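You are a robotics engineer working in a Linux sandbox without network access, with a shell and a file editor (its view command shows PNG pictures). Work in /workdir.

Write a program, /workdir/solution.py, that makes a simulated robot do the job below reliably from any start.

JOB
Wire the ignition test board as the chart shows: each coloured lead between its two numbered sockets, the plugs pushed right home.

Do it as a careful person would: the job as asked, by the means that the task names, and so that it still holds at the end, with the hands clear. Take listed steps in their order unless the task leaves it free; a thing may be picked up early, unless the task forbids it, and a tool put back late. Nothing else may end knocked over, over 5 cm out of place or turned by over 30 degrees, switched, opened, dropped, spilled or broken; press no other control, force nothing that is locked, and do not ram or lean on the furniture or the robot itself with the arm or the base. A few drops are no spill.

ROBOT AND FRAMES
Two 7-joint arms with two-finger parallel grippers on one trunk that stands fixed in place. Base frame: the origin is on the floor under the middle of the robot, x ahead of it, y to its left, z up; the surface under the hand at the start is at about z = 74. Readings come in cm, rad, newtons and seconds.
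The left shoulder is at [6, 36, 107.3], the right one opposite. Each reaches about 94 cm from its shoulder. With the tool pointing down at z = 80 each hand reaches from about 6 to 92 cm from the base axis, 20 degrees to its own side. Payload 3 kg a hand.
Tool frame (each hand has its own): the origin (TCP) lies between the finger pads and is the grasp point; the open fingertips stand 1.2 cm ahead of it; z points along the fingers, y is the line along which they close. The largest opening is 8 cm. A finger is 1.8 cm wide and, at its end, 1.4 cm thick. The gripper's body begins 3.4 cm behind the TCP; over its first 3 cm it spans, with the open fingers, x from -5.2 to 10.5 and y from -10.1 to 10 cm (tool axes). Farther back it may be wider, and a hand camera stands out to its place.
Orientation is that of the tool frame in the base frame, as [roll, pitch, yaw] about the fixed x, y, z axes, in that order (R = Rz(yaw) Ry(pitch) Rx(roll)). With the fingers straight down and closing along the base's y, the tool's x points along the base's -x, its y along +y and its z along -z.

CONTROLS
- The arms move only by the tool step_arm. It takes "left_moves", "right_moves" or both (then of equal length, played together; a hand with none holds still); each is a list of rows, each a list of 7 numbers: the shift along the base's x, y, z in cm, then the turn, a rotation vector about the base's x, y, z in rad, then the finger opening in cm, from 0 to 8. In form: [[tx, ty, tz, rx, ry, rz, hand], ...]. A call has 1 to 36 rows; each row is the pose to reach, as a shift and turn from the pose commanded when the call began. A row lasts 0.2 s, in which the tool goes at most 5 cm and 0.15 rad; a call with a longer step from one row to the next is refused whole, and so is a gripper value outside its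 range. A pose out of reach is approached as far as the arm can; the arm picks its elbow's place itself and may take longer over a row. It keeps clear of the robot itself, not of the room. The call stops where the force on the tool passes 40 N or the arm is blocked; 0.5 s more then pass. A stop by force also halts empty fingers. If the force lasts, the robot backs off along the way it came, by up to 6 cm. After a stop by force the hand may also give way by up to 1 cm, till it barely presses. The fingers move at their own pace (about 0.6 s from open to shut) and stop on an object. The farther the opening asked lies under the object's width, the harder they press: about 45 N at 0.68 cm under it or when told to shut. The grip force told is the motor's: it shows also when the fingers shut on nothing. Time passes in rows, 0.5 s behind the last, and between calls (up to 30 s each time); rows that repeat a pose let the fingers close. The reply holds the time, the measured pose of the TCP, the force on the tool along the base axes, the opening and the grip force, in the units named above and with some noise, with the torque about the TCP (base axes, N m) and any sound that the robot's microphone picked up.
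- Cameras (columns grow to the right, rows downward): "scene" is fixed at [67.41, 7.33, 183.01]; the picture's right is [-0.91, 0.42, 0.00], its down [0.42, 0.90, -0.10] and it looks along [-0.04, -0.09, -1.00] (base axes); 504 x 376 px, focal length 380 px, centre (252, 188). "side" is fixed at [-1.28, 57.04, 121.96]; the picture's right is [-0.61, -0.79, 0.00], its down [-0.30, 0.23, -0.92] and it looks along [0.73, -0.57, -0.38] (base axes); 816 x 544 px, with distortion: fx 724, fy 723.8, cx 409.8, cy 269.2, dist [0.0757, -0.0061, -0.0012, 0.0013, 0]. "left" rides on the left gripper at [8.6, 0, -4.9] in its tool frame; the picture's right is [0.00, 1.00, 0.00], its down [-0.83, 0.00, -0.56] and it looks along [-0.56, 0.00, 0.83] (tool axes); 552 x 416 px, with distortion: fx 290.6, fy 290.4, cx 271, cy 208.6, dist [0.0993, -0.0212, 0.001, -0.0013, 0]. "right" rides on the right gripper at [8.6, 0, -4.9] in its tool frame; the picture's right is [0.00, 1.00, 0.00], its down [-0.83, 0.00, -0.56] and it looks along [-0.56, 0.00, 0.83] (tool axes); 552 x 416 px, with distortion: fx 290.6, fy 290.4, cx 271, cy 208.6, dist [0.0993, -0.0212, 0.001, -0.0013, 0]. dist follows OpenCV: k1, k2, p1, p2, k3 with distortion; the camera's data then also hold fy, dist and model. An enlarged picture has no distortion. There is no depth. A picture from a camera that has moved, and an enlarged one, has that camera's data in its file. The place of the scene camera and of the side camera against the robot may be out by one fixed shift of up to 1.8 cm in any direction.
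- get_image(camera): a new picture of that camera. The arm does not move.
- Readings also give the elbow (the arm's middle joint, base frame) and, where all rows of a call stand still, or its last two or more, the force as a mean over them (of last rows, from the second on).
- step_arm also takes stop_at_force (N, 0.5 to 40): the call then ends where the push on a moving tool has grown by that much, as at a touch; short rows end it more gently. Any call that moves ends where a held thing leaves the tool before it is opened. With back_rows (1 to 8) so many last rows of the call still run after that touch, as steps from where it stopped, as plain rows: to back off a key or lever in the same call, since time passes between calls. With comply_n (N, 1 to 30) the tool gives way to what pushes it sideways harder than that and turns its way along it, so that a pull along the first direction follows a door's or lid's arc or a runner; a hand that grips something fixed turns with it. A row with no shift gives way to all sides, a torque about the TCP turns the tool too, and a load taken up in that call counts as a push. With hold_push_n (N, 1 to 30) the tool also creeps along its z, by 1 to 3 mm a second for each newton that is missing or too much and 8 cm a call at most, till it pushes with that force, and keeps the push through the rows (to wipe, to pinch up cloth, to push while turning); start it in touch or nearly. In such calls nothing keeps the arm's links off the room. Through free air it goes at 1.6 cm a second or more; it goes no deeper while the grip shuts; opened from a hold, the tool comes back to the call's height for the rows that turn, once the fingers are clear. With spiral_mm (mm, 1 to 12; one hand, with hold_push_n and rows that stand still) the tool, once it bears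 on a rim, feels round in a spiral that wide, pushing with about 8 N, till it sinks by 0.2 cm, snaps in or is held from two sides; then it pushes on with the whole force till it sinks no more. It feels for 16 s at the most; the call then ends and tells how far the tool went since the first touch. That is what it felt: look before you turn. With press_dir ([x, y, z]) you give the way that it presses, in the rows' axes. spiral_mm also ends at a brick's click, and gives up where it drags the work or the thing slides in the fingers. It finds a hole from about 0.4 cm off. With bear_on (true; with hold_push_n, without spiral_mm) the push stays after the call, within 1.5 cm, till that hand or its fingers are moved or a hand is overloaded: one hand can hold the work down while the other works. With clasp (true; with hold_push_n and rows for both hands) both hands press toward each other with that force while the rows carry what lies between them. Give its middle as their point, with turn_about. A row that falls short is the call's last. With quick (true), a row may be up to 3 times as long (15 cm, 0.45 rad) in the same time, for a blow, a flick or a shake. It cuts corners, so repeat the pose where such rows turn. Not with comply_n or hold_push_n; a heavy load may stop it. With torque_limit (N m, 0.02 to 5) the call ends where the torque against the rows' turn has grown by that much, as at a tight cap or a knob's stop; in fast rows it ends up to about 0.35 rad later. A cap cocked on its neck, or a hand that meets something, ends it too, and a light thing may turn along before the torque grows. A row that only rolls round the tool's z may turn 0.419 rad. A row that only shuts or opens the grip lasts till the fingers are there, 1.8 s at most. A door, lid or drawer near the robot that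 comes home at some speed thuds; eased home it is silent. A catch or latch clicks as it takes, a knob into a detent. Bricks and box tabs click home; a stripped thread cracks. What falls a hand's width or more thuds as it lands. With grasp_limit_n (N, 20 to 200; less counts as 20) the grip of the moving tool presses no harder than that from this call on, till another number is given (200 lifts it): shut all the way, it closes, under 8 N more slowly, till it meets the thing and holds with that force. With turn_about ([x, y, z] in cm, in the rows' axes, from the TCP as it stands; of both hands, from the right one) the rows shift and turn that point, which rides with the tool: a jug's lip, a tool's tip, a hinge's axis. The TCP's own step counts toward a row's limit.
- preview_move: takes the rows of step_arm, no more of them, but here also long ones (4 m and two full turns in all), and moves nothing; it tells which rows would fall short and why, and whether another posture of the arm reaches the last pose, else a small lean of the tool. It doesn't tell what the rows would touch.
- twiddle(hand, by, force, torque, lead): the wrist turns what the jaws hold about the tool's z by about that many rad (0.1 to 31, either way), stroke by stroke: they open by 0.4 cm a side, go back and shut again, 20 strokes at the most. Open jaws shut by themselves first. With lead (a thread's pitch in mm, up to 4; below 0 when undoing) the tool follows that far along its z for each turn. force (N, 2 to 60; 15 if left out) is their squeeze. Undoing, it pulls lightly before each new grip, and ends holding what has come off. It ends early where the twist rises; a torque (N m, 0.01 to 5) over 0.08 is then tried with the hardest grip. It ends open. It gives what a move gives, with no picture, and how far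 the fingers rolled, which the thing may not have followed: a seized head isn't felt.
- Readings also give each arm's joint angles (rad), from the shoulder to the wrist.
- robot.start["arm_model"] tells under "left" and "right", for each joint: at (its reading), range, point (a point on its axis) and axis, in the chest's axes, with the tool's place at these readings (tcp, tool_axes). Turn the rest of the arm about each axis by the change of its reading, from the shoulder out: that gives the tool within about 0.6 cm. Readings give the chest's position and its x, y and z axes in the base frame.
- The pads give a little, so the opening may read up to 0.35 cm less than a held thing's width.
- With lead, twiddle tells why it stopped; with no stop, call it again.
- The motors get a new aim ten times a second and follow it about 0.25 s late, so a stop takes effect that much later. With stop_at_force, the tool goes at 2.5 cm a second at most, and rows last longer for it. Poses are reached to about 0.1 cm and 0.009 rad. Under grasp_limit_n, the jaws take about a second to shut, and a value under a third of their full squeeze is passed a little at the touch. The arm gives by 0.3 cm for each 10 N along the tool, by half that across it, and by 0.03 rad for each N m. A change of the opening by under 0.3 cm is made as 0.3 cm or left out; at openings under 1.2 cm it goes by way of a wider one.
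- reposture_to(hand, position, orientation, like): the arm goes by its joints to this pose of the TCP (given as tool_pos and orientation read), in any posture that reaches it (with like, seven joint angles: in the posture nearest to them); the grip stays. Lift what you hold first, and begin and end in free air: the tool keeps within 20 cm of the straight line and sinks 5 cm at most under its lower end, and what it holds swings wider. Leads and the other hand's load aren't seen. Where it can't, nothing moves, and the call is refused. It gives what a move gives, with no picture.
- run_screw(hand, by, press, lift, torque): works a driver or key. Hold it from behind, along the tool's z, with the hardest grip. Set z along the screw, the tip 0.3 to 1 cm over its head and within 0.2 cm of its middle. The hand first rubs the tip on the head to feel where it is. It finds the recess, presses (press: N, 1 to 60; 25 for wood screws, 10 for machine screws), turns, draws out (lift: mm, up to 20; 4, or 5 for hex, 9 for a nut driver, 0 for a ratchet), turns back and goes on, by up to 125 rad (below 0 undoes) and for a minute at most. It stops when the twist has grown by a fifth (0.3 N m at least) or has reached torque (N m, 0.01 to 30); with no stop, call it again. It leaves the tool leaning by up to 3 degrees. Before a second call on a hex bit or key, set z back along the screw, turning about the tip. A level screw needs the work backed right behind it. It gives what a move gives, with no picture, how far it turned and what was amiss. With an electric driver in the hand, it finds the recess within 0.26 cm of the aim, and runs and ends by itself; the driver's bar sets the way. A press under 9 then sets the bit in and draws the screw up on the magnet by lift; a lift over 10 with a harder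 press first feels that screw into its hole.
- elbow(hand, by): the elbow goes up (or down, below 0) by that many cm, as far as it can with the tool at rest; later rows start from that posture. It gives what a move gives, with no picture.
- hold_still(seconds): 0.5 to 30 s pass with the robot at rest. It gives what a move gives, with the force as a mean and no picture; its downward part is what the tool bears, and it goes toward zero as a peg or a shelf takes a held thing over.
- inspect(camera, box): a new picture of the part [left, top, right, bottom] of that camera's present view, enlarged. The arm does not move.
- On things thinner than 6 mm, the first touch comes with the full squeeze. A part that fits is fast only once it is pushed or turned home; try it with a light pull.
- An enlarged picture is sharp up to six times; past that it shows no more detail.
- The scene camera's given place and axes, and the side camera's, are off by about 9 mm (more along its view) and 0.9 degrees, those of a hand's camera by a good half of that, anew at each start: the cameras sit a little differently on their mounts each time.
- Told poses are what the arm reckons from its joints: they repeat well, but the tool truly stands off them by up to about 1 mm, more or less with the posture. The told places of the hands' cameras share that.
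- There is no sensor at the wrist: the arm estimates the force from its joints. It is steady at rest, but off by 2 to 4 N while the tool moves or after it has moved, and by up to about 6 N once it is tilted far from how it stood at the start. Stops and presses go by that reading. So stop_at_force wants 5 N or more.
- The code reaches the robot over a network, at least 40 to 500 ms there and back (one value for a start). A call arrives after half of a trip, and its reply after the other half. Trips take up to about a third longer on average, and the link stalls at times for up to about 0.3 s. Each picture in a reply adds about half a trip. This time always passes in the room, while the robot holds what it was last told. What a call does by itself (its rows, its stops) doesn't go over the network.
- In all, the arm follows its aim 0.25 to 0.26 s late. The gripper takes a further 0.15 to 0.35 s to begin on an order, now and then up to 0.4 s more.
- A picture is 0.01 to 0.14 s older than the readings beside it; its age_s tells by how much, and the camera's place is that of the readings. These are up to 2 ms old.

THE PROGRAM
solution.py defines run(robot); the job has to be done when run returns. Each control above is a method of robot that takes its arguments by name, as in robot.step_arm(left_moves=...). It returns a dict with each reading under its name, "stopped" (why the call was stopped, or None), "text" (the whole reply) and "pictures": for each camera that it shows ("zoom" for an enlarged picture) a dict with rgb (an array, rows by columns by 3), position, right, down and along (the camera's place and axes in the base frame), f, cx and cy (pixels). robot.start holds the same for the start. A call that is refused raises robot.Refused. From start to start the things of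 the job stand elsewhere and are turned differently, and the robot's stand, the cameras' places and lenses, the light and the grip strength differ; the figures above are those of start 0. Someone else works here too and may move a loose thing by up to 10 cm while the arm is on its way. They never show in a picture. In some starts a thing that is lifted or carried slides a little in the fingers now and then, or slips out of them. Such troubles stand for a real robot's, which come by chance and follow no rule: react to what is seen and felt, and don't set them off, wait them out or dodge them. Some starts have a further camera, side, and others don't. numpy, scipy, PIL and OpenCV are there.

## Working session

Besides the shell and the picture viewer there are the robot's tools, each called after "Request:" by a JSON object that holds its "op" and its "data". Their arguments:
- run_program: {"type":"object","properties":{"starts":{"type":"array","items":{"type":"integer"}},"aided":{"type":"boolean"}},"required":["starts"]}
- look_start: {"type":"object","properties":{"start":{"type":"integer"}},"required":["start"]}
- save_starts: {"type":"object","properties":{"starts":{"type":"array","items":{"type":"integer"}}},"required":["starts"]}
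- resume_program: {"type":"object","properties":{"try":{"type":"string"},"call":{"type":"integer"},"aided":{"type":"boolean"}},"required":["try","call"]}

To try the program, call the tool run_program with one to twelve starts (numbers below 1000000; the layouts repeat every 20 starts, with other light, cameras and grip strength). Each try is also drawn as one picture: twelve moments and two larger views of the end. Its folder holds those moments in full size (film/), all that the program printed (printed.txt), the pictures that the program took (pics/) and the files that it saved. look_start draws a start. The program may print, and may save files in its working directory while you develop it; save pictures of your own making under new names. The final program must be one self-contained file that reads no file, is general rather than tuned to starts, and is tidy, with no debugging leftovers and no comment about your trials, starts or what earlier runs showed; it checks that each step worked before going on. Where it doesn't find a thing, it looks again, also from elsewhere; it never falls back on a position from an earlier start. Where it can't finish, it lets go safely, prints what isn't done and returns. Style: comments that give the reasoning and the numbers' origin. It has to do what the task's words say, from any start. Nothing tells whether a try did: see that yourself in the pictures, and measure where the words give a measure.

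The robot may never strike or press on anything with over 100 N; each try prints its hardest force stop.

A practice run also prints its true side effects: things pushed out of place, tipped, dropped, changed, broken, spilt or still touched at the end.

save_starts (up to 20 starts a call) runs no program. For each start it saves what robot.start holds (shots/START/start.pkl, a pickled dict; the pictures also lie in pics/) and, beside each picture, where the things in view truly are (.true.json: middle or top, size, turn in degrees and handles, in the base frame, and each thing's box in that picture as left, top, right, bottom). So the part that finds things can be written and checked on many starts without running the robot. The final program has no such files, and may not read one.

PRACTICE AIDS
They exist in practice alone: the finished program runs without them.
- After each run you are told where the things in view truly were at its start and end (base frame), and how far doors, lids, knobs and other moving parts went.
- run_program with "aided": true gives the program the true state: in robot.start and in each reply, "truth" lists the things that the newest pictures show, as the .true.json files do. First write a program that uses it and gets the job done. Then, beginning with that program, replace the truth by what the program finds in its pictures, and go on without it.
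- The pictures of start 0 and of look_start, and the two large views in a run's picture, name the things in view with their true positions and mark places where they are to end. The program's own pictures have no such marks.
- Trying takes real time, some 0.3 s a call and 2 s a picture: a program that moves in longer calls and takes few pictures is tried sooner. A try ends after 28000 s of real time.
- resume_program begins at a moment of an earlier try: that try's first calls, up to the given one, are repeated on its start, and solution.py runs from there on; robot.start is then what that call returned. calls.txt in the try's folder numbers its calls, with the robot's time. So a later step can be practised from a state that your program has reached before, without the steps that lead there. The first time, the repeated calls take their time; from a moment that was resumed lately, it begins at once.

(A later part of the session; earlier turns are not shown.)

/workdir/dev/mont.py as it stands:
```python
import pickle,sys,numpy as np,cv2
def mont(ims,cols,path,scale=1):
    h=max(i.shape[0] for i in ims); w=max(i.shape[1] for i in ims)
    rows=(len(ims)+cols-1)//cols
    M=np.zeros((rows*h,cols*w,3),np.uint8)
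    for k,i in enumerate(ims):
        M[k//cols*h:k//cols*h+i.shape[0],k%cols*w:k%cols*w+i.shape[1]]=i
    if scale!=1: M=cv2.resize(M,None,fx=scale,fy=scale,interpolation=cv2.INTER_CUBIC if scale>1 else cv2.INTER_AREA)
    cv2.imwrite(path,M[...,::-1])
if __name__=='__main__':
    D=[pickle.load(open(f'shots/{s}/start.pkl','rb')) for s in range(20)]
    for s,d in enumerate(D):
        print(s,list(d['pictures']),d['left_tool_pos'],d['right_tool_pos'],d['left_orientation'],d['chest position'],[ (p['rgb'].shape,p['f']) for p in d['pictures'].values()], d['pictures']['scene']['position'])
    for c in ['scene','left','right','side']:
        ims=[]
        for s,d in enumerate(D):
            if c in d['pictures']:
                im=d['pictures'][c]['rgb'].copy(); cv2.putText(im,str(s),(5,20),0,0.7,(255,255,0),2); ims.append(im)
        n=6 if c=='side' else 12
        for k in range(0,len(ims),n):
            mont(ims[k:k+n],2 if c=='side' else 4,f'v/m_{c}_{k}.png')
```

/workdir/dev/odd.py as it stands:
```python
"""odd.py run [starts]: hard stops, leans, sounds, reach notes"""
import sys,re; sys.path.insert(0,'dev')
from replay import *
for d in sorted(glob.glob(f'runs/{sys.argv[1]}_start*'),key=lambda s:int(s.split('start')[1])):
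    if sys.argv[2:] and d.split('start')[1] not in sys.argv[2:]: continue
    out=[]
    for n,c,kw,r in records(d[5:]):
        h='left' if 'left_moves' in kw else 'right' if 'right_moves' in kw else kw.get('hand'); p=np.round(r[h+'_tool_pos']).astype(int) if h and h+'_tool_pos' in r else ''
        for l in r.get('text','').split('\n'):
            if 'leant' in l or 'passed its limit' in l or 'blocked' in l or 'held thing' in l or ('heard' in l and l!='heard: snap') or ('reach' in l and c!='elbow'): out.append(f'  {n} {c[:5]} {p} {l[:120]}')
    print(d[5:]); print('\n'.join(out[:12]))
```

Request:
{"op": "run_program", "data": {"starts": [1028,1038,1039,1015,1012,1017]}}

```text
start 1028: the program ran to its end; ended at 1147 s after 578 calls; force stops 1, the hardest at 40 N; side effects: none; picture: runs/020_start1028/film.png
truly, at the start (base frame, cm): red lead middle [30.1, 25.1, 74.3]; red plug middle [29.6, 13.3, 74.6], turned -170.0 degrees; red plug middle [34.7, 14.2, 74.6], turned 11.0 degrees; blue lead middle [46.0, 21.5, 74.3]; blue plug middle [42.4, 10.3, 74.6], turned 175.0 degrees; blue plug middle [47.6, 9.8, 74.6], turned -4.0 degrees; white lead middle [53.2, 28.9, 74.3]; white plug middle [49.0, 17.8, 74.6], turned 173.0 degrees; white plug middle [54.2, 17.1, 74.6], turned -8.0 degrees; yellow lead middle [34.1, -52.8, 74.3]; yellow plug middle [28.8, -42.3, 74.6], turned -166.0 degrees; yellow plug middle [33.8, -41.0, 74.6], turned 15.0 degrees; green lead middle [48.1, -50.1, 74.5]; green plug middle [42.1, -40.4, 74.6], turned -167.0 degrees; green plug middle [46.4, -38.3, 74.6], turned 15.0 degrees; black lead middle [51.3, -50.1, 74.3]
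truly, at the end (base frame, cm): red lead middle [42.7, -5.6, 80.5]; red plug middle [32.4, -10.5, 79.2], turned 172.0 degrees; red plug middle [40.7, 2.0, 79.2], turned -173.0 degrees; blue lead middle [42.7, -9.0, 80.2]; blue plug middle [40.6, -1.4, 79.2], turned -164.0 degrees; blue plug middle [32.3, -13.9, 79.2], turned -25.0 degrees; white lead middle [41.7, 2.5, 80.0]; white plug middle [32.6, 0.6, 79.2], turned -164.0 degrees; white plug middle [40.5, -4.8, 79.2], turned -118.0 degrees; yellow lead middle [41.2, -14.7, 82.4]; yellow plug middle [32.6, -2.9, 79.2], turned 30.0 degrees; yellow plug middle [39.9, -27.4, 79.2], turned 5.0 degrees; green lead middle [32.0, -19.1, 80.9]; green plug middle [32.0, -27.2, 79.2], turned -168.0 degrees; green plug middle [32.1, -17.4, 79.2], turned 56.0 degrees; black lead middle [37.9, -22.9, 80.1]

start 1038: the program ran to its end; ended at 1236 s after 609 calls; force stops 1, the hardest at 40 N; side effects: none; picture: runs/020_start1038/film.png
truly, at the start (base frame, cm): red lead middle [47.0, 30.0, 74.3]; red plug middle [45.5, 18.3, 74.6], turned -175.0 degrees; red plug middle [50.7, 18.8, 74.6], turned 5.0 degrees; blue lead middle [57.3, 32.8, 74.4]; blue plug middle [54.1, 20.9, 74.6], turned 175.0 degrees; blue plug middle [59.4, 21.7, 74.6], turned -178.0 degrees; white lead middle [62.1, 27.5, 74.3]; white plug middle [63.9, 15.8, 74.6], turned 20.0 degrees; white plug middle [68.7, 17.7, 74.6], turned 22.0 degrees; yellow lead middle [42.6, -46.2, 74.2]; yellow plug middle [46.8, -35.1, 74.6], turned -34.0 degrees; yellow plug middle [51.1, -38.0, 74.6], turned -34.0 degrees; green lead middle [57.8, -43.7, 74.3]; green plug middle [58.4, -31.9, 74.6], turned 164.0 degrees; green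 plug middle [63.4, -33.4, 74.6], turned -16.0 degrees; black lead middle [73.0, -46.1, 74.3]
truly, at the end (base frame, cm): red lead middle [50.2, 6.1, 82.1]; red plug middle [53.3, 7.1, 79.2], turned -165.0 degrees; red plug middle [44.9, -5.5, 79.2], turned -102.0 degrees; blue lead middle [55.0, -3.1, 81.0]; blue plug middle [53.2, 3.7, 79.2], turned -153.0 degrees; blue plug middle [44.9, -8.9, 79.2], turned -55.0 degrees; white lead middle [53.8, 7.9, 79.4]; white plug middle [45.2, 5.7, 79.2], turned -164.0 degrees; white plug middle [53.1, 0.3, 79.2], turned 13.0 degrees; yellow lead middle [52.9, -10.2, 81.5]; yellow plug middle [45.2, 2.2, 79.2], turned 31.0 degrees; yellow plug middle [52.6, -22.3, 79.2], turned -17.0 degrees; green lead middle [51.2, -17.7, 79.9]; green plug middle [44.8, -12.3, 79.2], turned -20.0 degrees; green plug middle [44.5, -22.1, 79.2], turned -6.0 degrees; black lead middle [53.6, -19.3, 81.4]

start 1039: the program ran to its end; ended at 1601 s after 872 calls; force stops 3, the hardest at 40 N; side effects: tb yellow a is still touched; tb yellow lead is still touched; picture: runs/020_start1039/film.png
truly, at the start (base frame, cm): red lead middle [35.2, 24.6, 74.3]; red plug middle [33.1, 13.0, 74.6], turned -178.0 degrees; red plug middle [38.3, 13.2, 74.6], turned 2.0 degrees; blue lead middle [49.1, 25.0, 74.3]; blue plug middle [44.9, 14.0, 74.6], turned 171.0 degrees; blue plug middle [50.0, 13.3, 74.6], turned 171.0 degrees; white lead middle [65.9, 25.4, 74.2]; white plug middle [60.6, 15.1, 74.6], turned 162.0 degrees; white plug middle [65.5, 13.4, 74.6], turned -18.0 degrees; yellow lead middle [40.1, -53.2, 74.4]; yellow plug middle [35.0, -42.6, 74.6], turned 12.0 degrees; yellow plug middle [39.9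, -41.3, 74.6], turned 1.0 degrees; green lead middle [43.3, -49.3, 74.3]; green plug middle [46.1, -37.9, 74.6], turned 154.0 degrees; green plug middle [50.7, -40.3, 74.6], turned 156.0 degrees; black lead middle [62.6, -52.2, 74.3]
truly, at the end (base frame, cm): red lead middle [46.7, -7.0, 80.7]; red plug middle [37.6, -10.5, 79.2], turned 51.0 degrees; red plug middle [46.0, 2.1, 79.2], turned 173.0 degrees; blue lead middle [48.2, -8.2, 80.9]; blue plug middle [37.4, -13.8, 79.2], turned 162.0 degrees; blue plug middle [45.9, -1.4, 79.2], turned -152.0 degrees; white lead middle [45.7, 0.8, 82.3]; white plug middle [45.7, -4.8, 79.2], turned -98.0 degrees; white plug middle [37.9, 0.6, 79.2], turned -76.0 degrees; yellow lead middle [44.0, -14.5, 81.9]; yellow plug middle [37.7, -3.5, 80.1], turned -180.0 degrees; yellow plug middle [45.0, -27.3, 79.2], turned 83.0 degrees; green lead middle [41.6, -24.2, 79.5]; green plug middle [37.3, -17.2, 79.2], turned 62.0 degrees; green plug middle [37.0, -27.1, 79.2], turned 172.0 degrees; black lead middle [46.5, -24.2, 81.3]
CAPPED

start 1015: the program ran to its end; ended at 1240 s after 571 calls; force stops 1, the hardest at 40 N; side effects: none; picture: runs/020_start1015/film.png
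truly, at the start (base frame, cm): red lead middle [37.1, 23.2, 74.3]; red plug middle [36.0, 11.4, 74.6], turned -172.0 degrees; red plug middle [41.2, 12.1, 74.6], turned 8.0 degrees; blue lead middle [55.5, 23.1, 74.3]; blue plug middle [48.7, 13.4, 74.6], turned 157.0 degrees; blue plug middle [53.5, 11.4, 74.6], turned -22.0 degrees; white lead middle [63.6, 24.2, 74.3]; white plug middle [59.3, 13.1, 74.6], turned 171.0 degrees; white plug middle [64.4, 12.4, 74.6], turned -9.0 degrees; yellow lead middle [40.8, -54.1, 74.3]; yellow plug middle [35.8, -43.4, 74.6], turned -167.0 degrees; yellow plug middle [40.8, -42.2, 74.6], turned 13.0 degrees; green lead middle [50.3, -50.3, 74.3]; green plug middle [45.8, -39.4, 74.6], turned -170.0 degrees; green plug middle [50.9, -38.5, 74.6], turned 10.0 degrees; black lead middle [64.0, -50.8, 74.3]
truly, at the end (base frame, cm): red lead middle [45.3, -6.1, 80.3]; red plug middle [35.4, -11.4, 79.2], turned 154.0 degrees; red plug middle [43.1, 1.6, 79.2], turned -141.0 degrees; blue lead middle [45.4, -8.7, 81.0]; blue plug middle [43.2, -1.8, 79.2], turned -162.0 degrees; blue plug middle [35.5, -14.7, 79.2], turned -65.0 degrees; white lead middle [44.4, 2.2, 80.8]; white plug middle [35.2, -0.2, 79.2], turned -168.0 degrees; white plug middle [43.3, -5.2, 79.2], turned -2.0 degrees; yellow lead middle [43.7, -15.4, 81.6]; yellow plug middle [35.2, -3.7, 79.2], turned 32.0 degrees; yellow plug middle [43.9, -27.7, 79.2], turned -16.0 degrees; green lead middle [40.3, -23.4, 79.1]; green plug middle [35.6, -18.1, 79.2], turned 37.0 degrees; green plug middle [35.9, -28.0, 79.2], turned 176.0 degrees; black lead middle [42.4, -24.8, 81.1]

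start 1012: the program ran to its end; ended at 1332 s after 631 calls; force stops 7, the hardest at 40 N; side effects: none; picture: runs/020_start1012/film.png
truly, at the start (base frame, cm): red lead middle [35.2, 32.2, 74.3]; red plug middle [29.7, 21.7, 74.6], turned 165.0 degrees; red plug middle [34.7, 20.4, 74.6], turned -15.0 degrees; blue lead middle [43.9, 31.1, 74.3]; blue plug middle [40.2, 19.9, 74.6], turned 174.0 degrees; blue plug middle [45.3, 19.4, 74.6], turned 174.0 degrees; white lead middle [54.8, 28.7, 74.3]; white plug middle [54.1, 16.9, 74.6], turned -171.0 degrees; white plug middle [59.3, 17.7, 74.6], turned 10.0 degrees; yellow lead middle [36.2, -44.8, 74.3]; yellow plug middle [29.5, -35.1, 74.6], turned -158.0 degrees; yellow plug middle [34.3, -33.2, 74.6], turned 23.0 degrees; green lead middle [47.2, -44.4, 74.3]; green plug middle [43.4, -33.2, 74.6], turned -174.0 degrees; green plug middle [48.5, -32.7, 74.6], turned 6.0 degrees; black lead middle [54.8, -46.6, 74.3]
truly, at the end (base frame, cm): red lead middle [42.5, -1.0, 80.3]; red plug middle [32.1, -6.5, 79.2], turned 175.0 degrees; red plug middle [40.0, 6.4, 79.2], turned -164.0 degrees; blue lead middle [41.2, -6.1, 81.3]; blue plug middle [32.2, -9.9, 79.2], turned 67.0 degrees; blue plug middle [40.0, 3.0, 79.2], turned -148.0 degrees; white lead middle [41.7, 5.1, 82.6]; white plug middle [32.0, 4.7, 79.2], turned 19.0 degrees; white plug middle [40.0, -0.4, 79.2], turned -16.0 degrees; yellow lead middle [40.8, -9.5, 82.1]; yellow plug middle [32.0, 1.2, 79.2], turned 34.0 degrees; yellow plug middle [40.3, -23.0, 79.2], turned 15.0 degrees; green lead middle [33.3, -23.1, 78.7]; green plug middle [32.2, -23.1, 79.2], turned -167.0 degrees; green plug middle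 [32.1, -13.3, 79.2], turned -56.0 degrees; black lead middle [38.8, -19.2, 80.6]

start 1017: the program ran to its end; ended at 1509 s after 679 calls; force stops 0; side effects: none; picture: runs/020_start1017/film.png
truly, at the start (base frame, cm): red lead middle [34.4, 29.5, 74.3]; red plug middle [28.9, 19.1, 74.6], turned 165.0 degrees; red plug middle [33.9, 17.7, 74.6], turned -15.0 degrees; blue lead middle [42.9, 29.9, 74.3]; blue plug middle [40.7, 18.3, 74.6], turned -178.0 degrees; blue plug middle [45.9, 18.5, 74.6], turned -178.0 degrees; white lead middle [59.3, 30.6, 74.3]; white plug middle [51.8, 21.4, 74.6], turned 153.0 degrees; white plug middle [56.4, 19.1, 74.6], turned -26.0 degrees; yellow lead middle [30.0, -45.9, 74.3]; yellow plug middle [31.4, -34.2, 74.6], turned 160.0 degrees; yellow plug middle [36.3, -36.0, 74.6], turned -20.0 degrees; green lead middle [43.0, -48.4, 74.3]; green plug middle [41.0, -36.8, 74.6], turned 177.0 degrees; green plug middle [46.2, -37.1, 74.6], turned -3.0 degrees; black lead middle [53.5, -44.5, 74.3]
truly, at the end (base frame, cm): red lead middle [44.2, 1.0, 80.8]; red plug middle [33.7, -3.8, 79.2], turned 149.0 degrees; red plug middle [41.6, 9.0, 79.2], turned -167.0 degrees; blue lead middle [44.3, -2.0, 80.6]; blue plug middle [33.8, -7.2, 79.2], turned 126.0 degrees; blue plug middle [41.7, 5.6, 79.2], turned -147.0 degrees; white lead middle [42.7, 9.5, 80.0]; white plug middle [33.7, 7.3, 79.2], turned -150.0 degrees; white plug middle [41.7, 2.2, 79.2], turned -135.0 degrees; yellow lead middle [41.9, -7.7, 82.7]; yellow plug middle [33.7, 3.9, 79.2], turned 36.0 degrees; yellow plug middle [41.8, -20.4, 79.2], turned -6.0 degrees; green lead middle [38.1, -18.8, 79.5]; green plug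 middle [33.8, -10.6, 79.2], turned 93.0 degrees; green plug middle [33.8, -20.4, 79.2], turned -158.0 degrees; black lead middle [43.7, -14.2, 80.9]
```

```bash
cd /workdir && python3 dev/odd.py 020 | cut -c1-170; for s in 1028 1038 1039 1015 1012 1017; do echo == $s; grep -E "lead:|TROUBLE|CAUGHT|POP|REACH|come out|All twelve|Not done|CAPPED|checked|unwind|felt" runs/020_start$s/my.txt | cut -c1-150; done
```

```text
020_start1012
  132 step_ [35 20 75] stopped in row 2 (left hand): the force on the tool passed its limit at 40 N (the readings are from after the stop); the
  170 step_ [42 28 75] stopped in row 1 (left hand): the force on the tool passed its limit at 40 N (the readings are from after the stop); the
  203 step_ [52 31 75] stopped in row 7 (left hand): the force on the tool passed its limit at 40 N (the readings are from after the stop); the
  383 step_ [ 34 -33  75] stopped in row 1 (right hand): the force on the tool passed its limit at 40 N (the readings are from after the stop); th
  487 step_ [ 53 -35  75] stopped in row 1 (right hand): the force on the tool passed its limit at 40 N (the readings are from after the stop); th
  500 step_ [ 53 -35  75] stopped in row 1 (right hand): the force on the tool passed its limit at 40 N (the readings are from after the stop); th
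  584 step_ [ 38 -36  75] stopped in row 4 (right hand): the force on the tool passed its limit at 40 N (the readings are from after the stop); th
020_start1015
  299 step_ [ 46 -39  75] stopped in row 1 (right hand): the force on the tool passed its limit at 40 N (the readings are from after the stop); th
020_start1017
  446 step_ [ 41 -35  84] stopped in row 5 (right hand): the held thing left the tool; the commanded pose is now the measured one
  474 step_ [ 34 -14  82] heard: pop
  530 step_ [ 34 -14  82] heard: pop
020_start1028
  248 step_ [47 32 75] stopped in row 4 (left hand): the force on the tool passed its limit at 40 N (the readings are from after the stop); the
020_start1038
  256 step_ [58 27 75] stopped in row 4 (left hand): the force on the tool passed its limit at 40 N (the readings are from after the stop); the
  454 step_ [ 45 -16  82] heard: pop
020_start1039
  58 step_ [45 14 75] stopped in row 1 (left hand): the force on the tool passed its limit at 40 N (the readings are from after the stop); the
  239 step_ [49 11 92] heard: thud
  404 step_ [ 35 -17  83] stopped in row 3 (right hand): the arm was blocked (arm near the robot's body); the commanded pose is now the measured o
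  612 step_ [ 48 -49  76] stopped in row 3 (right hand): the force on the tool passed its limit at 40 N (the readings are from after the stop); th
  726 step_ [ 47 -49  76] stopped in row 3 (right hand): the force on the tool passed its limit at 40 N (the readings are from after the stop); th
== 1028
[33 62s] felt -0.105 79.17
[318 623s] unwind left [1.356, -0.225, -1.471, 2.59, 1.353, 1.445, -0.969]
[370 733s] unwind right [1.74, 0.698, -1.606, 2.831, 1.194, 0.761, -2.868]
[371 737s] unwind right [1.597, 1.065, -1.845, 2.571, 1.068, 1.283, -0.977]
black lead: the plug has turned too far in the fingers
[519 1040s] TROUBLE [ 42.15 -15.01  80.95] 1.07
[577 1147s] checked [1, 2, 3, 4, 5, 6, 7, 8, 9, 10, 11, 12]
All twelve plugs are home.
== 1038
[33 64s] felt -0.093 79.12
black lead: something is under the fingers
[430 859s] TROUBLE [ 52.14 -38.11  76.26] 2.24
black lead: something is under the fingers
[443 883s] TROUBLE [ 52.12 -38.19  76.25] 2.24
[454 910s] POP [ 44.74 -15.77  82.06] 1.09
[509 1029s] unwind right [2.135, -0.578, -1.585, 2.356, -0.988, 0.845, 1.21]
[609 1236s] checked [1, 2, 3, 4, 5, 6, 7, 8, 9, 10, 11, 12]
All twelve plugs are home.
== 1039
[33 63s] felt -0.069 79.13
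blue lead: the fingers missed the blue plug
[58 107s] TROUBLE [44.96 14.24 75.27] 1.73
white lead: the white lead cannot be got at
[230 442s] TROUBLE [49.4  11.17 91.87] 7.99
white lead: the white lead cannot be got at
[235 448s] TROUBLE [49.45 11.16 91.9 ] 7.99
[365 711s] unwind left [1.265, -0.105, -1.393, 2.585, 1.41, 1.553, -0.988]
[407 797s] CAUGHT [ 34.009 -16.662  91.93 ]
yellow lead: there is no room at socket 5 with the plug held like this
[581 1099s] TROUBLE [ 45.33 -26.57  81.04] 1.09
yellow lead: something is under the fingers
[596 1127s] TROUBLE [ 47.7  -49.06  76.39] 2.89
yellow lead: the yellow lead cannot be got at
[602 1137s] TROUBLE [ 49.46 -38.84  91.9 ] 7.99
yellow lead: something is under the fingers
[612 1153s] TROUBLE [ 47.58 -49.14  76.44] 2.89
yellow lead: something is under the fingers
[623 1171s] TROUBLE [ 48.77 -46.91  76.41] 2.24
yellow lead: the yellow lead cannot be got at
[629 1180s] TROUBLE [ 49.49 -38.73  91.82] 7.99
yellow lead: something is under the fingers
[639 1193s] TROUBLE [ 48.77 -46.9   76.39] 2.31
yellow lead: something is under the fingers
[651 1213s] TROUBLE [ 47.48 -49.17  76.42] 2.89
yellow lead: the yellow lead cannot be got at
[657 1222s] TROUBLE [ 49.45 -38.84  91.92] 7.96
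[673 1252s] checked [1, 2, 3, 4, 6, 8, 9, 10, 11, 12]
yellow lead: something is under the fingers
[699 1292s] TROUBLE [ 48.81 -46.88  76.23] 2.86
yellow lead: something is under the fingers
[710 1310s] TROUBLE [ 47.5  -49.28  76.4 ] 3.16
yellow lead: the yellow lead cannot be got at
[716 1320s] TROUBLE [ 49.48 -38.81  91.92] 7.99
yellow lead: something is under the fingers
[726 1334s] TROUBLE [ 47.45 -49.33  76.42] 3.2
yellow lead: something is under the fingers
[738 1352s] TROUBLE [ 48.72 -46.81  76.33] 2.24
yellow lead: the yellow lead cannot be got at
[745 1362s] TROUBLE [ 49.49 -38.81  91.92] 7.99
[745 1362s] unwind right [-0.965, -0.054, 1.03, 2.555, -0.661, 0.764, -0.988]
yellow lead: something is under the fingers
[757 1383s] TROUBLE [ 48.68 -46.66  76.31] 2.24
yellow lead: something is under the fingers
[768 1401s] TROUBLE [ 47.4  -49.38  76.34] 3.2
yellow lead: the yellow lead cannot be got at
[774 1411s] TROUBLE [ 49.48 -38.72  91.9 ] 7.96
[790 1440s] checked [1, 2, 3, 4, 6, 8, 9, 10, 11, 12]
CAPPED
== 1015
[33 67s] felt -0.111 79.16
green lead: the fingers missed the green plug
[299 643s] TROUBLE [ 45.74 -39.49  75.28] 2.21
[301 648s] unwind left [1.414, -0.405, -1.492, 2.604, 1.283, 1.276, -0.944]
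[380 818s] unwind right [-1.913, 0.675, 2.438, 2.897, -0.576, 0.873, 1.21]
[487 1049s] unwind right [1.058, -0.276, -1.731, 2.717, -0.644, 0.459, -2.843]
[571 1239s] checked [1, 2, 3, 4, 5, 6, 7, 8, 9, 10, 11, 12]
All twelve plugs are home.
== 1012
[33 68s] felt -0.128 79.08
[332 712s] unwind left [1.344, -0.63, -1.541, 2.599, 1.038, 1.173, -0.831]
yellow lead: the fingers missed the yellow plug
[383 818s] TROUBLE [ 34.32 -33.46  75.23] 1.76
[397 843s] unwind right [-1.161, -0.546, 1.497, 2.852, 1.073, 0.632, -2.546]
black lead: the fingers missed the black plug
[487 1032s] TROUBLE [ 52.9  -35.13  75.26] 1.5
black lead: the plug slipped out
[504 1064s] TROUBLE [ 41.87 -32.32 118.59] 0.0
[631 1332s] checked [1, 2, 3, 4, 5, 6, 7, 8, 9, 10, 11, 12]
All twelve plugs are home.
== 1017
[33 70s] felt -0.052 79.17
[331 719s] unwind left [1.297, -0.674, -1.56, 2.585, 0.953, 1.19, -0.792]
black lead: right hand: stopped in row 5 (right hand): the held thing left the tool; the commanded pose is now the measured one
[446 971s] TROUBLE [ 41.27 -34.96  83.99] 0.0
black lead: something is under the fingers
[462 1004s] TROUBLE [ 39.45 -34.43  76.4 ] 2.29
[474 1034s] POP [ 33.8  -14.2   81.96] 1.09
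black lead: something is under the fingers
[505 1110s] TROUBLE [ 38.72 -38.04  76.33] 2.31
black lead: something is under the fingers
[519 1141s] TROUBLE [ 38.72 -38.04  76.36] 2.29
[530 1171s] POP [ 33.87 -14.12  81.99] 1.09
[679 1508s] checked [1, 2, 3, 4, 5, 6, 7, 8, 9, 10, 11, 12]
All twelve plugs are home.
```

```bash
cd /workdir && cat dev/jq.py; cat dev/sl.py; python3 - <<'E'
import pickle,numpy as np
np.set_printoptions(precision=2,suppress=True,linewidth=200)
def load(d):
    f=open(f'runs/{d}/rec.pkl','rb');R=[]
    while True:
        try:R.append(pickle.load(f))
        except EOFError:return R
for d,ns,h in (('020_start1012',(132,170,203),'left'),('020_start1012',(383,487,500,584),'right'),('020_start1039',(58,),'left'),('020_start1028',(248,),'left'),('020_start1015',(299,),'right')):
    R=load(d)
    for n in ns:
        print(d,n)
        for k in range(n-2,n+2):
            _,name,kw,r=R[k]
            rows=kw.get(h+'_moves')
            print('  ',k,name,len(rows) if rows else '',np.array(rows[-1]) if rows else '',kw.get('stop_at_force'),np.array(r[h+'_tool_pos']),np.array(r[h+'_orientation']),np.array(r[h+'_contact_force']),r[h+'_width'],str(r['stopped'])[:30])
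E
```

```text
"""jq.py run_start hand from to : joint angles after each move of that hand"""
import sys; sys.path.insert(0,'dev')
from replay import *
from scipy.spatial.transform import Rotation as Rot
name,h=sys.argv[1:3]; R=records(name); last=None
for n,call,kw,r in R[int(sys.argv[3]):int(sys.argv[4])+1]:
    if h+'_moves' in kw or kw.get('hand')==h:
        q=np.array(r[h+'_joint angles'])
        if last is not None and abs(q-last).max()<.25 and call=='step_arm' and 'reach' not in r['text']: continue
        last=q
        M=Rot.from_euler('xyz',r[h+'_orientation']).as_matrix(); yaw=np.degrees(np.arctan2(M[1,1],M[0,1]))-90
        print(n,call[:5],np.round(r[h+'_tool_pos']).astype(int),np.round(M[:,2],1),f'{(yaw+180)%360-180:.0f}',q.round(1),'REACH' if 'reach' in r['text'] else '')
"""short log: sl.py run start [from_call to_call] [tags to drop]"""
import sys,re
run,st=sys.argv[1:3]; a=int(sys.argv[3]) if len(sys.argv)>3 else 0; b=int(sys.argv[4]) if len(sys.argv)>4 else 1e9
keep=sys.argv[5:] 
n=0
for l in open(f'/workdir/runs/{run}_start{st}/my.txt'):
    m=re.match(r'\[(\d+) (\d+)s\] (\S+)',l)
    if m: n=int(m[1])
    if not a<=n<=b: continue
    if m and keep and m[3] not in keep: continue
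    l=l.replace('array','').replace('np.float64','').replace(', dtype=float32','')
    l=re.sub(r'(-?\d+\.\d\d)\d+',r'\1',l); l=re.sub(r'\s+',' ',l).replace(' ,',',').replace('[ ','[').replace(', ',',').replace('([','[').replace('])',']')
    print(l[:230])
020_start1012 132
   130 step_arm 1 [-0.02  0.01 -1.95 -0.   -0.   -0.    2.3 ] None [34.74 20.35 76.78] [ 3.14 -0.    1.29] [ 1.  -2.2  1.9] 2.27 None
   131 step_arm 4 [-0.    0.03 -1.61 -0.   -0.   -0.    2.3 ] 14 [34.71 20.35 75.2 ] [3.14 0.   1.29] [-0.1  1.1  7.4] 2.24 None
   132 step_arm 2 [0. 0. 0. 0. 0. 0. 0.] None [34.65 20.44 75.22] [3.14 0.   1.29] [ 0.6 -2.5  2.3] 1.1 stopped in row 2 (left hand): 
   133 step_arm 6 [ 4.35 -0.06  9.95  0.   -0.    0.    0.  ] None [39.05 20.24 85.18] [3.14 0.   1.29] [-1.7 -1.9 -1. ] 1.1 None
020_start1012 170
   168 step_arm 1 [-0.11  0.03 -1.96 -0.    0.   -0.    3.2 ] None [42.26 28.06 76.81] [ 3.14 -0.01 -1.72] [-0.7 -3.7 -0.8] 3.19 None
   169 step_arm 4 [ 0.08  0.05 -1.64  0.   -0.   -0.    3.2 ] 14 [42.37 28.12 75.21] [ 3.14  0.   -1.72] [-1.9 -2.7  2.6] 3.19 None
   170 step_arm 2 [0. 0. 0. 0. 0. 0. 0.] None [42.39 28.1  75.22] [ 3.14  0.   -1.72] [-1.3 -2.  -0.1] 1.1 stopped in row 1 (left hand): 
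   171 step_arm 5 [-0.05  0.01  9.95 -0.   -0.   -0.    0.  ] None [42.34 28.14 85.13] [ 3.14  0.   -1.72] [ 0.5 -1.9  0.1] 1.1 None
020_start1012 203
   201 step_arm 11 [  7.45  15.72 -13.11  -0.49  -0.06   0.26   3.  ] None [51.6  31.01 78.74] [-3.14  0.    1.83] [-2.  -2.3 -1.2] 3.01 None
   202 step_arm 1 [-0.03 -0.11 -1.99  0.   -0.   -0.    3.  ] None [51.58 30.81 76.75] [-3.14  0.    1.83] [-1.2 -4.1  0.4] 3.01 None
   203 step_arm 7 [-0.01  0.09 -2.    0.   -0.   -0.    3.  ] 8 [51.67 30.87 75.21] [-3.14 -0.    1.83] [-0.3 -2.3  0.7] 3.01 stopped in row 7 (left hand): 
   204 step_arm 2 [0. 0. 0. 0. 0. 0. 0.] None [51.62 30.89 75.21] [-3.14  0.    1.83] [-0.4 -2.8  0.2] 0.26 None
020_start1012 383
   381 step_arm 1 [-0.01  0.01 -1.89 -0.    0.   -0.    2.3 ] None [ 34.43 -33.41  76.79] [-3.14  0.   -1.27] [ 0.1 -0.9  0.2] 2.27 None
   382 step_arm 4 [-0.06 -0.01 -1.62 -0.    0.    0.    2.3 ] 14 [ 34.33 -33.44  75.23] [-3.14  0.   -1.27] [ 1.2 -0.7  7. ] 2.24 None
   383 step_arm 2 [0. 0. 0. 0. 0. 0. 0.] None [ 34.32 -33.46  75.23] [-3.14  0.   -1.26] [-0.7  0.2  1.5] 1.76 stopped in row 1 (right hand):
   384 step_arm 2 [0.   0.   0.   0.   0.   0.   2.96] None [ 34.3  -33.43  75.23] [-3.14  0.   -1.26] [-0.2  2.2  3.7] 2.9 None
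020_start1012 487
   485 step_arm 1 [-0.02  0.02 -1.93  0.    0.   -0.01  2.3 ] None [ 52.9  -35.12  76.77] [ 3.14  0.   -1.63] [-0.1 -0.9  0.8] 2.29 None
   486 step_arm 4 [-0.02  0.01 -1.6  -0.   -0.    0.01  2.3 ] 14 [ 52.89 -35.12  75.23] [-3.14  0.   -1.62] [-1.8 -0.1  3.7] 2.29 None
   487 step_arm 2 [0. 0. 0. 0. 0. 0. 0.] None [ 52.9  -35.13  75.26] [ 3.14 -0.   -1.62] [-1.1  0.5 -0.1] 1.5 stopped in row 1 (right hand):
   488 step_arm 2 [0.  0.  0.  0.  0.  0.  2.7] None [ 52.9  -35.13  75.23] [ 3.14  0.   -1.62] [-1.6  0.7 -0.1] 2.71 None
020_start1012 500
   498 step_arm 1 [ 0.    0.09 -1.91  0.    0.    0.    2.3 ] None [ 52.97 -35.09  76.81] [ 3.14  0.   -1.62] [-0.4  0.1 -0.1] 2.27 None
   499 step_arm 4 [ 0.   -0.05 -1.64 -0.   -0.    0.    2.3 ] 14 [ 53.04 -35.18  75.23] [ 3.14  0.   -1.62] [-0.1 -0.1  1.1] 2.27 None
   500 step_arm 2 [0. 0. 0. 0. 0. 0. 0.] None [ 52.98 -35.17  75.32] [-3.14 -0.   -1.61] [-1.6  0.2  3.7] 1.1 stopped in row 1 (right hand):
   501 step_arm 7 [-10.61   0.03   9.85   0.     0.    -0.01   0.  ] None [ 42.41 -35.11  85.05] [-3.14 -0.   -1.62] [-0.3 -1.1 -1.2] 0.0 None
020_start1012 584
   582 step_arm 1 [ 0.09 -0.13  0.    0.   -0.   -0.02  2.3 ] None [ 37.55 -35.95  78.67] [-3.14  0.    2.17] [-0.3 -0.2 -0.3] 2.29 None
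   583 step_arm 1 [-0.01 -0.05 -1.9   0.   -0.   -0.    2.3 ] None [ 37.53 -36.05  76.79] [ 3.14 -0.01  2.16] [-0.3 -0.7 -1.3] 2.29 None
   584 step_arm 4 [ 0.01  0.05 -1.62 -0.01 -0.    0.    2.3 ] 14 [ 37.53 -36.03  75.25] [3.14 0.   2.16] [-0.6  0.1  0.9] 2.29 stopped in row 4 (right hand):
   585 step_arm 2 [0. 0. 0. 0. 0. 0. 0.] None [ 37.52 -36.03  75.25] [3.14 0.   2.16] [-0.2  0.3 -0.1] 1.1 None
020_start1039 58
   56 step_arm 1 [ 0.01 -0.02 -1.87 -0.    0.    0.    2.3 ] None [44.98 14.23 76.9 ] [-3.14 -0.    1.41] [-1.6  2.9 -0.9] 2.31 None
   57 step_arm 4 [-0.02 -0.02 -1.68 -0.   -0.    0.    2.3 ] 14 [44.97 14.19 75.22] [3.14 0.01 1.42] [-0.5 -0.4  2.5] 2.28 None
   58 step_arm 2 [0. 0. 0. 0. 0. 0. 0.] None [44.96 14.24 75.27] [3.14 0.   1.42] [-1.   0.3  0.9] 1.73 stopped in row 1 (left hand): 
   59 step_arm 2 [0.   0.   0.   0.   0.   0.   2.93] None [44.95 14.24 75.27] [3.14 0.   1.42] [-0.5  0.4  1.5] 2.92 None
020_start1028 248
   246 step_arm 1 [0.07 0.06 0.   0.   0.   0.   2.3 ] None [46.81 32.08 78.77] [-3.14  0.   -1.88] [-0.4 -0.3  0.1] 2.26 None
   247 step_arm 1 [-0.02 -0.03 -1.91  0.    0.    0.    2.3 ] None [46.85 32.03 76.88] [ 3.13  0.   -1.87] [ 1.5 -0.3  0.5] 2.26 None
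   248 step_arm 4 [-0.06  0.02 -1.62 -0.   -0.01 -0.01  2.3 ] 14 [46.77 32.08 75.28] [-3.14  0.   -1.88] [-0.9 -0.1 -1.5] 2.26 stopped in row 4 (left hand): 
   249 step_arm 2 [0. 0. 0. 0. 0. 0. 0.] None [46.76 32.09 75.28] [-3.14  0.   -1.88] [-0.9  0.  -1.4] 1.07 None
020_start1015 299
   297 step_arm 1 [-0.02 -0.06 -1.87 -0.    0.   -0.    2.3 ] None [ 45.59 -39.63  76.96] [ 3.14  0.   -1.4 ] [ 1.7 -1.9 -1.2] 2.29 None
   298 step_arm 4 [ 0.11  0.09 -1.71 -0.   -0.01 -0.    2.3 ] 14 [ 45.78 -39.45  75.23] [-3.14  0.   -1.4 ] [ 1.3 -1.5  1.8] 2.3 None
   299 step_arm 2 [0. 0. 0. 0. 0. 0. 0.] None [ 45.74 -39.49  75.28] [-3.14  0.   -1.4 ] [ 2.1 -1.  -0.2] 2.21 stopped in row 1 (right hand):
   300 step_arm 2 [0.   0.   0.   0.   0.   0.   3.41] None [ 45.75 -39.49  75.23] [-3.14  0.   -1.4 ] [ 2.1 -1.3 -0.5] 3.41 None
```

```bash
cd /workdir && python3 dev/sl.py 020 1039 190 245 | cut -c1-260; echo; python3 dev/sl.py 020 1039 375 412 | cut -c1-200; echo; python3 dev/sl.py 020 1039 500 640 | cut -c1-260; cat dev/mp.py
```

```text
[191 361s] meet [46.46 6.17 95.9 ] [] 
[193 365s] pin 0.41 [4.9 -1.7 1.6] [-2.1 0.7 -0.1] 1.05 
[198 375s] regripped 1.09 [-3.9 2.7 3.3] [5.4 -1. 0.3] 0.02 
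[200 379s] yaws 8 12 [(0.07,10),(0.14,0),(0.14,-10),(0.42,-20)] 30 
[203 388s] tip [-0.00 -0.07 -0. ] [0.02 -0.03 0.11] -0.11 1.0 0.63 1.09 [] 
[204 390s] body {'red': 1.0} -1.19 
[208 395s] push True [-0.03 0.02 -0.95 ] 0.93 0.64 [-0.4 1.6 1. ] 1.09 [] 
[217 411s] plugs white [([60.71,14.97,252.75,3.,0.03],[0.99,0.99]),([65.75,13.31,254.25,3.,0. ],[0.98,0.99])] [0.98,0.99,0.98,0.99,0.59,0.99,0.44,0.52] [] 
[217 411s] grasps [] 0 
[217 411s] landing 11.0 0.0 
[217 411s] cord grasp 3.33 ((6.80),5.46) 
[221 423s] cord [62.53 20.87 75.2 ] ((20.0),(0.0)) 75.21 0.14 [-1. 1.2 -1.2] 
[230 442s] plugs white [([64.2,11.73,20.25,0.,0. ],[nan,0.99])] [0.8,0.8,0.55,0.54,0.58,0.56,0.54,0.56] [] 
[230 442s] grasps [] 0 
[230 442s] landing 11.0 0.0 
[230 442s] cord grasp inf None 
white lead: the white lead cannot be got at 
[230 442s] TROUBLE [49.4 11.17 91.87] 7.99 
[235 448s] plugs white [([63.93,12.02,22.5,0.,0. ],[nan,0.99])] [0.8,0.8,0.55,0.54,0.57,0.57,0.53,0.61] [] 
[235 448s] grasps [] 1 
[235 448s] landing 11.0 0.0 
[235 448s] cord grasp inf None 
white lead: the white lead cannot be got at 
[235 448s] TROUBLE [49.45 11.16 91.9 ] 7.99 
[240 453s] plugs white [([63.37,12.65,6.,0.,0. ],[nan,0.94])] [0.77,0.77,0.43,0.65,0.56] [] 
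[240 453s] grasps [] 2 
[240 453s] landing 11.0 0.0 
[240 453s] cord grasp -0.02 ((13.80),3.0) 
[244 463s] cord [55.53 11.87 75.2 ] ((0.0),(0.0)) 75.19 0.2 [-1.3 0.9 -1. ] 

[375 733s] close [43.92 -48.37 293.62 7.5 0. ] [0.98 0.99 0.98] [43.92 -48.37 74.66] [] 
[379 739s] picked 0.12 1.05 [43.8 -48.18 75.52] [0.6 -1.3 5.9] 
[383 750s] meet [46.46 -33.82 95.9 ] [] 
[385 753s] pin 0.41 [-3. 3.5 1.7] [2.2 -0.7 1.8] 1.05 
[390 763s] regripped 1.09 [4.8 -0.9 2.1] [-2.5 2.2 3.5] 0.09 
[392 768s] yaws 10 12 [(0.09,-10),(0.27,0),(0.58,10),(1.1,40)] 30 
[395 776s] tip [-0.00 -0.01 -0. ] [0.08 0.05 0.05] -0.05 0.0 0.54 1.09 [] 
[396 778s] body {'green': 1.0} -1.31 
[401 783s] push True [-0.01 0.03 -0.95 ] 0.92 0.57 [1.6 -1.2 2.2] 1.09 [] 
[407 797s] CAUGHT [34.00 -16.66 91.93 ] 
[410 806s] retaken 1.09 [0.02 0.01 0.02] [1.4 -3.5 0.6] 

[500 979s] elbow right -7.32 -5.00 [0.55,-0.23,-0.68,2.69,-0.95,0.81,-0.94] 
[503 981s] plugs yellow [([35.07,-42.51,95.25,4.5,0.09],[0.95,0.95]),([39.88,-41.45,89.25,4.5,0.03],[0.92,0.96])] [0.95,0.94,0.94,0.95,0.53,0.56,0.55,0.56] [] 
[503 981s] grasps [((-0.23),1),((-0.12),0)] 0 
[503 981s] landing 11.0 0.0 
[505 985s] close [39.86 -41.42 88.5 2.5 0.03] [0.90 0.95 1. ] [39.86 -41.42 74.58] [] 
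[509 991s] picked 0.07 1.05 [39.76 -41.58 75.24] [1.9 -0.3 0.7] 
[512 998s] elbow right -12.33 -6.05 [0.41,-0.51,-0.34,2.25,-0.16,1.37,-1.42] 
[514 1001s] meet [46.83 -33.82 117.9 ] [] 
[516 1004s] pin 0.37 [-3. 2.7 4.4] [2.4 -0.9 -3.7] 1.05 
[521 1014s] regripped 1.09 [3.7 -1.1 2.1] [-1.6 2.9 1.3] 0.07 
[523 1019s] yaws 5 12 [(-0.2,-10),(-0.15,-10),(-0.08,-20),(-0.08,0)] 8 
[528 1035s] tip [0.08 0.05 -0. ] [0.01 0.06 0.17] -0.17 -6.12 0.54 1.12 [] 
[529 1037s] body {'yellow': 1.0} -1.12 
[529 1037s] yaws 5 5.87 [(-0.02,-10),(0.02,-10),(0.09,0),(0.09,0)] 6 
[532 1041s] tip [0.08 0.08 -0. ] [-0.06 -0.00 0. ] -0.0 -1.87 0.54 1.12 [] 
[533 1044s] body {'yellow': 1.0} -1.18 
[536 1047s] push False [-0.08 -0.06 -0.46 ] 0.57 0.56 [-0.1 -1.4 3.4] 1.12 [] 
[537 1048s] yaws 5 5.87 [(-0.02,-10),(0.02,-10),(0.09,0),(0.09,0)] 6 
[540 1052s] tip [0.10 0.06 -0. ] [-0.03 -0.00 0.01 ] -0.01 -1.0 0.56 1.09 [] 
[541 1055s] body {'yellow': 1.0} -1.05 
[544 1058s] push False [-0.02 0.00 -0.44 ] 0.53 0.55 [-0.9 -0.5 5.6] 1.09 [] 
[545 1060s] yaws 5 5.87 [(-0.02,-10),(0.02,-10),(0.09,0),(0.09,0)] 6 
[548 1064s] tip [0.08 0.07 -0. ] [-0.11 -0.02 0.03 ] -0.03 -2.87 0.55 1.09 [] 
[549 1065s] body {'yellow': 1.0} -1.15 
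[554 1070s] push False [-0.04 -0.02 -0.42 ] 0.53 0.56 [2.9 -1.2 2.5] 1.09 [] 
[560 1076s] push False [-0.00 -0.04 -0.05 ] -0.08 0.56 [2.2 -0.2 0.2] 1.09 [] 
[566 1082s] push False [0.26 -0.09 -0.46 ] 0.56 0.60 [5.3 -1.7 1.9] 1.09 [] 
[571 1087s] push False [-0.02 0.01 -0.07 ] 0.74 0.49 [1.4 -1.2 2. ] 1.09 [] 
[576 1092s] push False [0.03 0.17 -0.42 ] 0.56 0.58 [3. 2. 2.3] 1.09 [] 
[577 1093s] yaws 5 5.87 [(-0.02,-10),(0.02,-10),(0.09,0),(0.09,0)] 6 
[580 1097s] tip [0.13 0.09 -0. ] [-0.15 -0.00 0.09 ] -0.09 -4.62 0.50 1.09 [] 
[581 1099s] body {'yellow': 1.0} -1.05 
[581 1099s] yaws 5 1.25 [] 0 
yellow lead: there is no room at socket 5 with the plug held like this 
[581 1099s] TROUBLE [45.33 -26.57 81.04] 1.09 
[591 1118s] plugs yellow [([47.46,-49.01,189.75,6.,0. ],[0.71,0.85]),([48.81,-46.92,149.25,4.5,0. ],[0.69,0.73])] [0.7,0.71,0.78,0.77,0.61,0.61,0.57,0.58] [] 
[591 1118s] grasps [((0.09),1),((0.10),0)] 1 
[591 1118s] landing 11.0 0.00 
[593 1123s] close [47.43 -49.05 187.12 4. 0. ] [0.75 0.81 0.96] [47.43 -49.05 74.58] [] 
yellow lead: something is under the fingers 
[596 1127s] TROUBLE [47.7 -49.06 76.39] 2.89 
[602 1137s] plugs yellow [([47.39,-49.27,191.25,0.,0. ],[0.83,0.89]),([48.77,-46.83,149.25,4.5,0. ],[0.73,0.74])] [0.73,0.86,0.6,0.83,0.66,0.66,0.72,0.57] [] 
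[602 1137s] grasps [((0.00),1),((0.00),0)] 2 
[602 1137s] landing 11.0 0.00 
[602 1137s] cord grasp inf None 
yellow lead: the yellow lead cannot be got at 
[602 1137s] TROUBLE [49.46 -38.84 91.9 ] 7.99 
[607 1142s] plugs yellow [([47.37,-49.25,192.,4.5,0. ],[0.81,0.91]),([48.76,-46.82,149.25,4.5,0. ],[0.74,0.74])] [0.73,0.86,0.74,0.86,0.51,0.63,0.65,0.55] [] 
[607 1142s] grasps [((-0.00),1),((0.00),0)] 3 
[607 1142s] landing 11.0 0.00 
[609 1149s] close [47.37 -49.23 191.62 4.5 0. ] [0.80 0.91 0.99] [47.37 -49.23 74.6 ] [] 
yellow lead: something is under the fingers 
[612 1153s] TROUBLE [47.58 -49.14 76.44] 2.89 
[618 1162s] plugs yellow [([47.3,-49.27,193.5,7.5,0. ],[0.82,0.92]),([48.69,-46.75,147.75,6.,0. ],[0.73,0.73])] [0.73,0.87,0.59,0.59,0.64,0.65,0.71,0.87] [] 
[618 1162s] grasps [((-0.04),1),((-0.02),0)] 4 
[618 1162s] landing 11.0 0.00 
[620 1168s] close [48.66 -46.81 145.87 11. 0.01] [0.76 0.80 0.99] [48.66 -46.81 74.75] [] 
yellow lead: something is under the fingers 
[623 1171s] TROUBLE [48.77 -46.91 76.41] 2.24 
[629 1180s] plugs yellow [([47.28,-49.23,192.75,3.,0. ],[0.81,0.89]),([48.69,-46.73,147.,3.,0. ],[0.74,0.73])] [0.74,0.85,0.6,0.85,0.73,0.63,0.62,0.58] [] 
[629 1180s] grasps [((-0.03),1),((-0.01),0)] 5 
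[629 1180s] landing 11.0 0.00 
[629 1180s] cord grasp inf None 
yellow lead: the yellow lead cannot be got at 
[629 1180s] TROUBLE [49.49 -38.73 91.82] 7.99 
[634 1185s] plugs yellow [([47.37,-49.21,191.25,-16.5,0. ],[0.82,0.9 ]),([48.7,-46.77,147.,6.,0. ],[0.74,0.75])] [0.74,0.86,0.61,0.86,0.66,0.66,0.75,0.56] [] 
[634 1185s] grasps [((-0.03),1),((0.01),0)] 6 
[634 1185s] landing 11.0 0.00 
[636 1189s] close [48.66 -46.80 144.37 7. 0.11] [0.76 0.80 0.89] [48.66 -46.80 74.76] [] 
yellow lead: something is under the fingers 
[639 1193s] TROUBLE [48.77 -46.9 76.39] 2.31 
"""mp.py run_start cols width calls... -> /tmp/m.png"""
import sys; sys.path.insert(0,'dev')
from replay import *
from mont import mont
run=sys.argv[1]; W=int(sys.argv[3]); ims=[]
for n in sys.argv[4:]:
    n=int(n); fs=files(run); n=max(k for k in fs if k<=n)
    im=cv2.imread(pic_file(run,n))[...,::-1].copy(); s=W/im.shape[1]; im=cv2.resize(im,None,fx=s,fy=s,interpolation=cv2.INTER_AREA if s<1 else cv2.INTER_CUBIC); cv2.putText(im,str(n),(3,14),0,0.5,(255,0,255),1); ims.append(im)
mont(ims,int(sys.argv[2]),'/tmp/m.png')
```

```bash
cd /workdir && python3 dev/mp.py 020_start1039 3 552 591 593 620 217 230 235 && cp /tmp/m.png /tmp/m1.png && python3 dev/mp.py 020_start1039 4 400 528 532 536 540 544 548 554 580
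```

```text
(no output)
```

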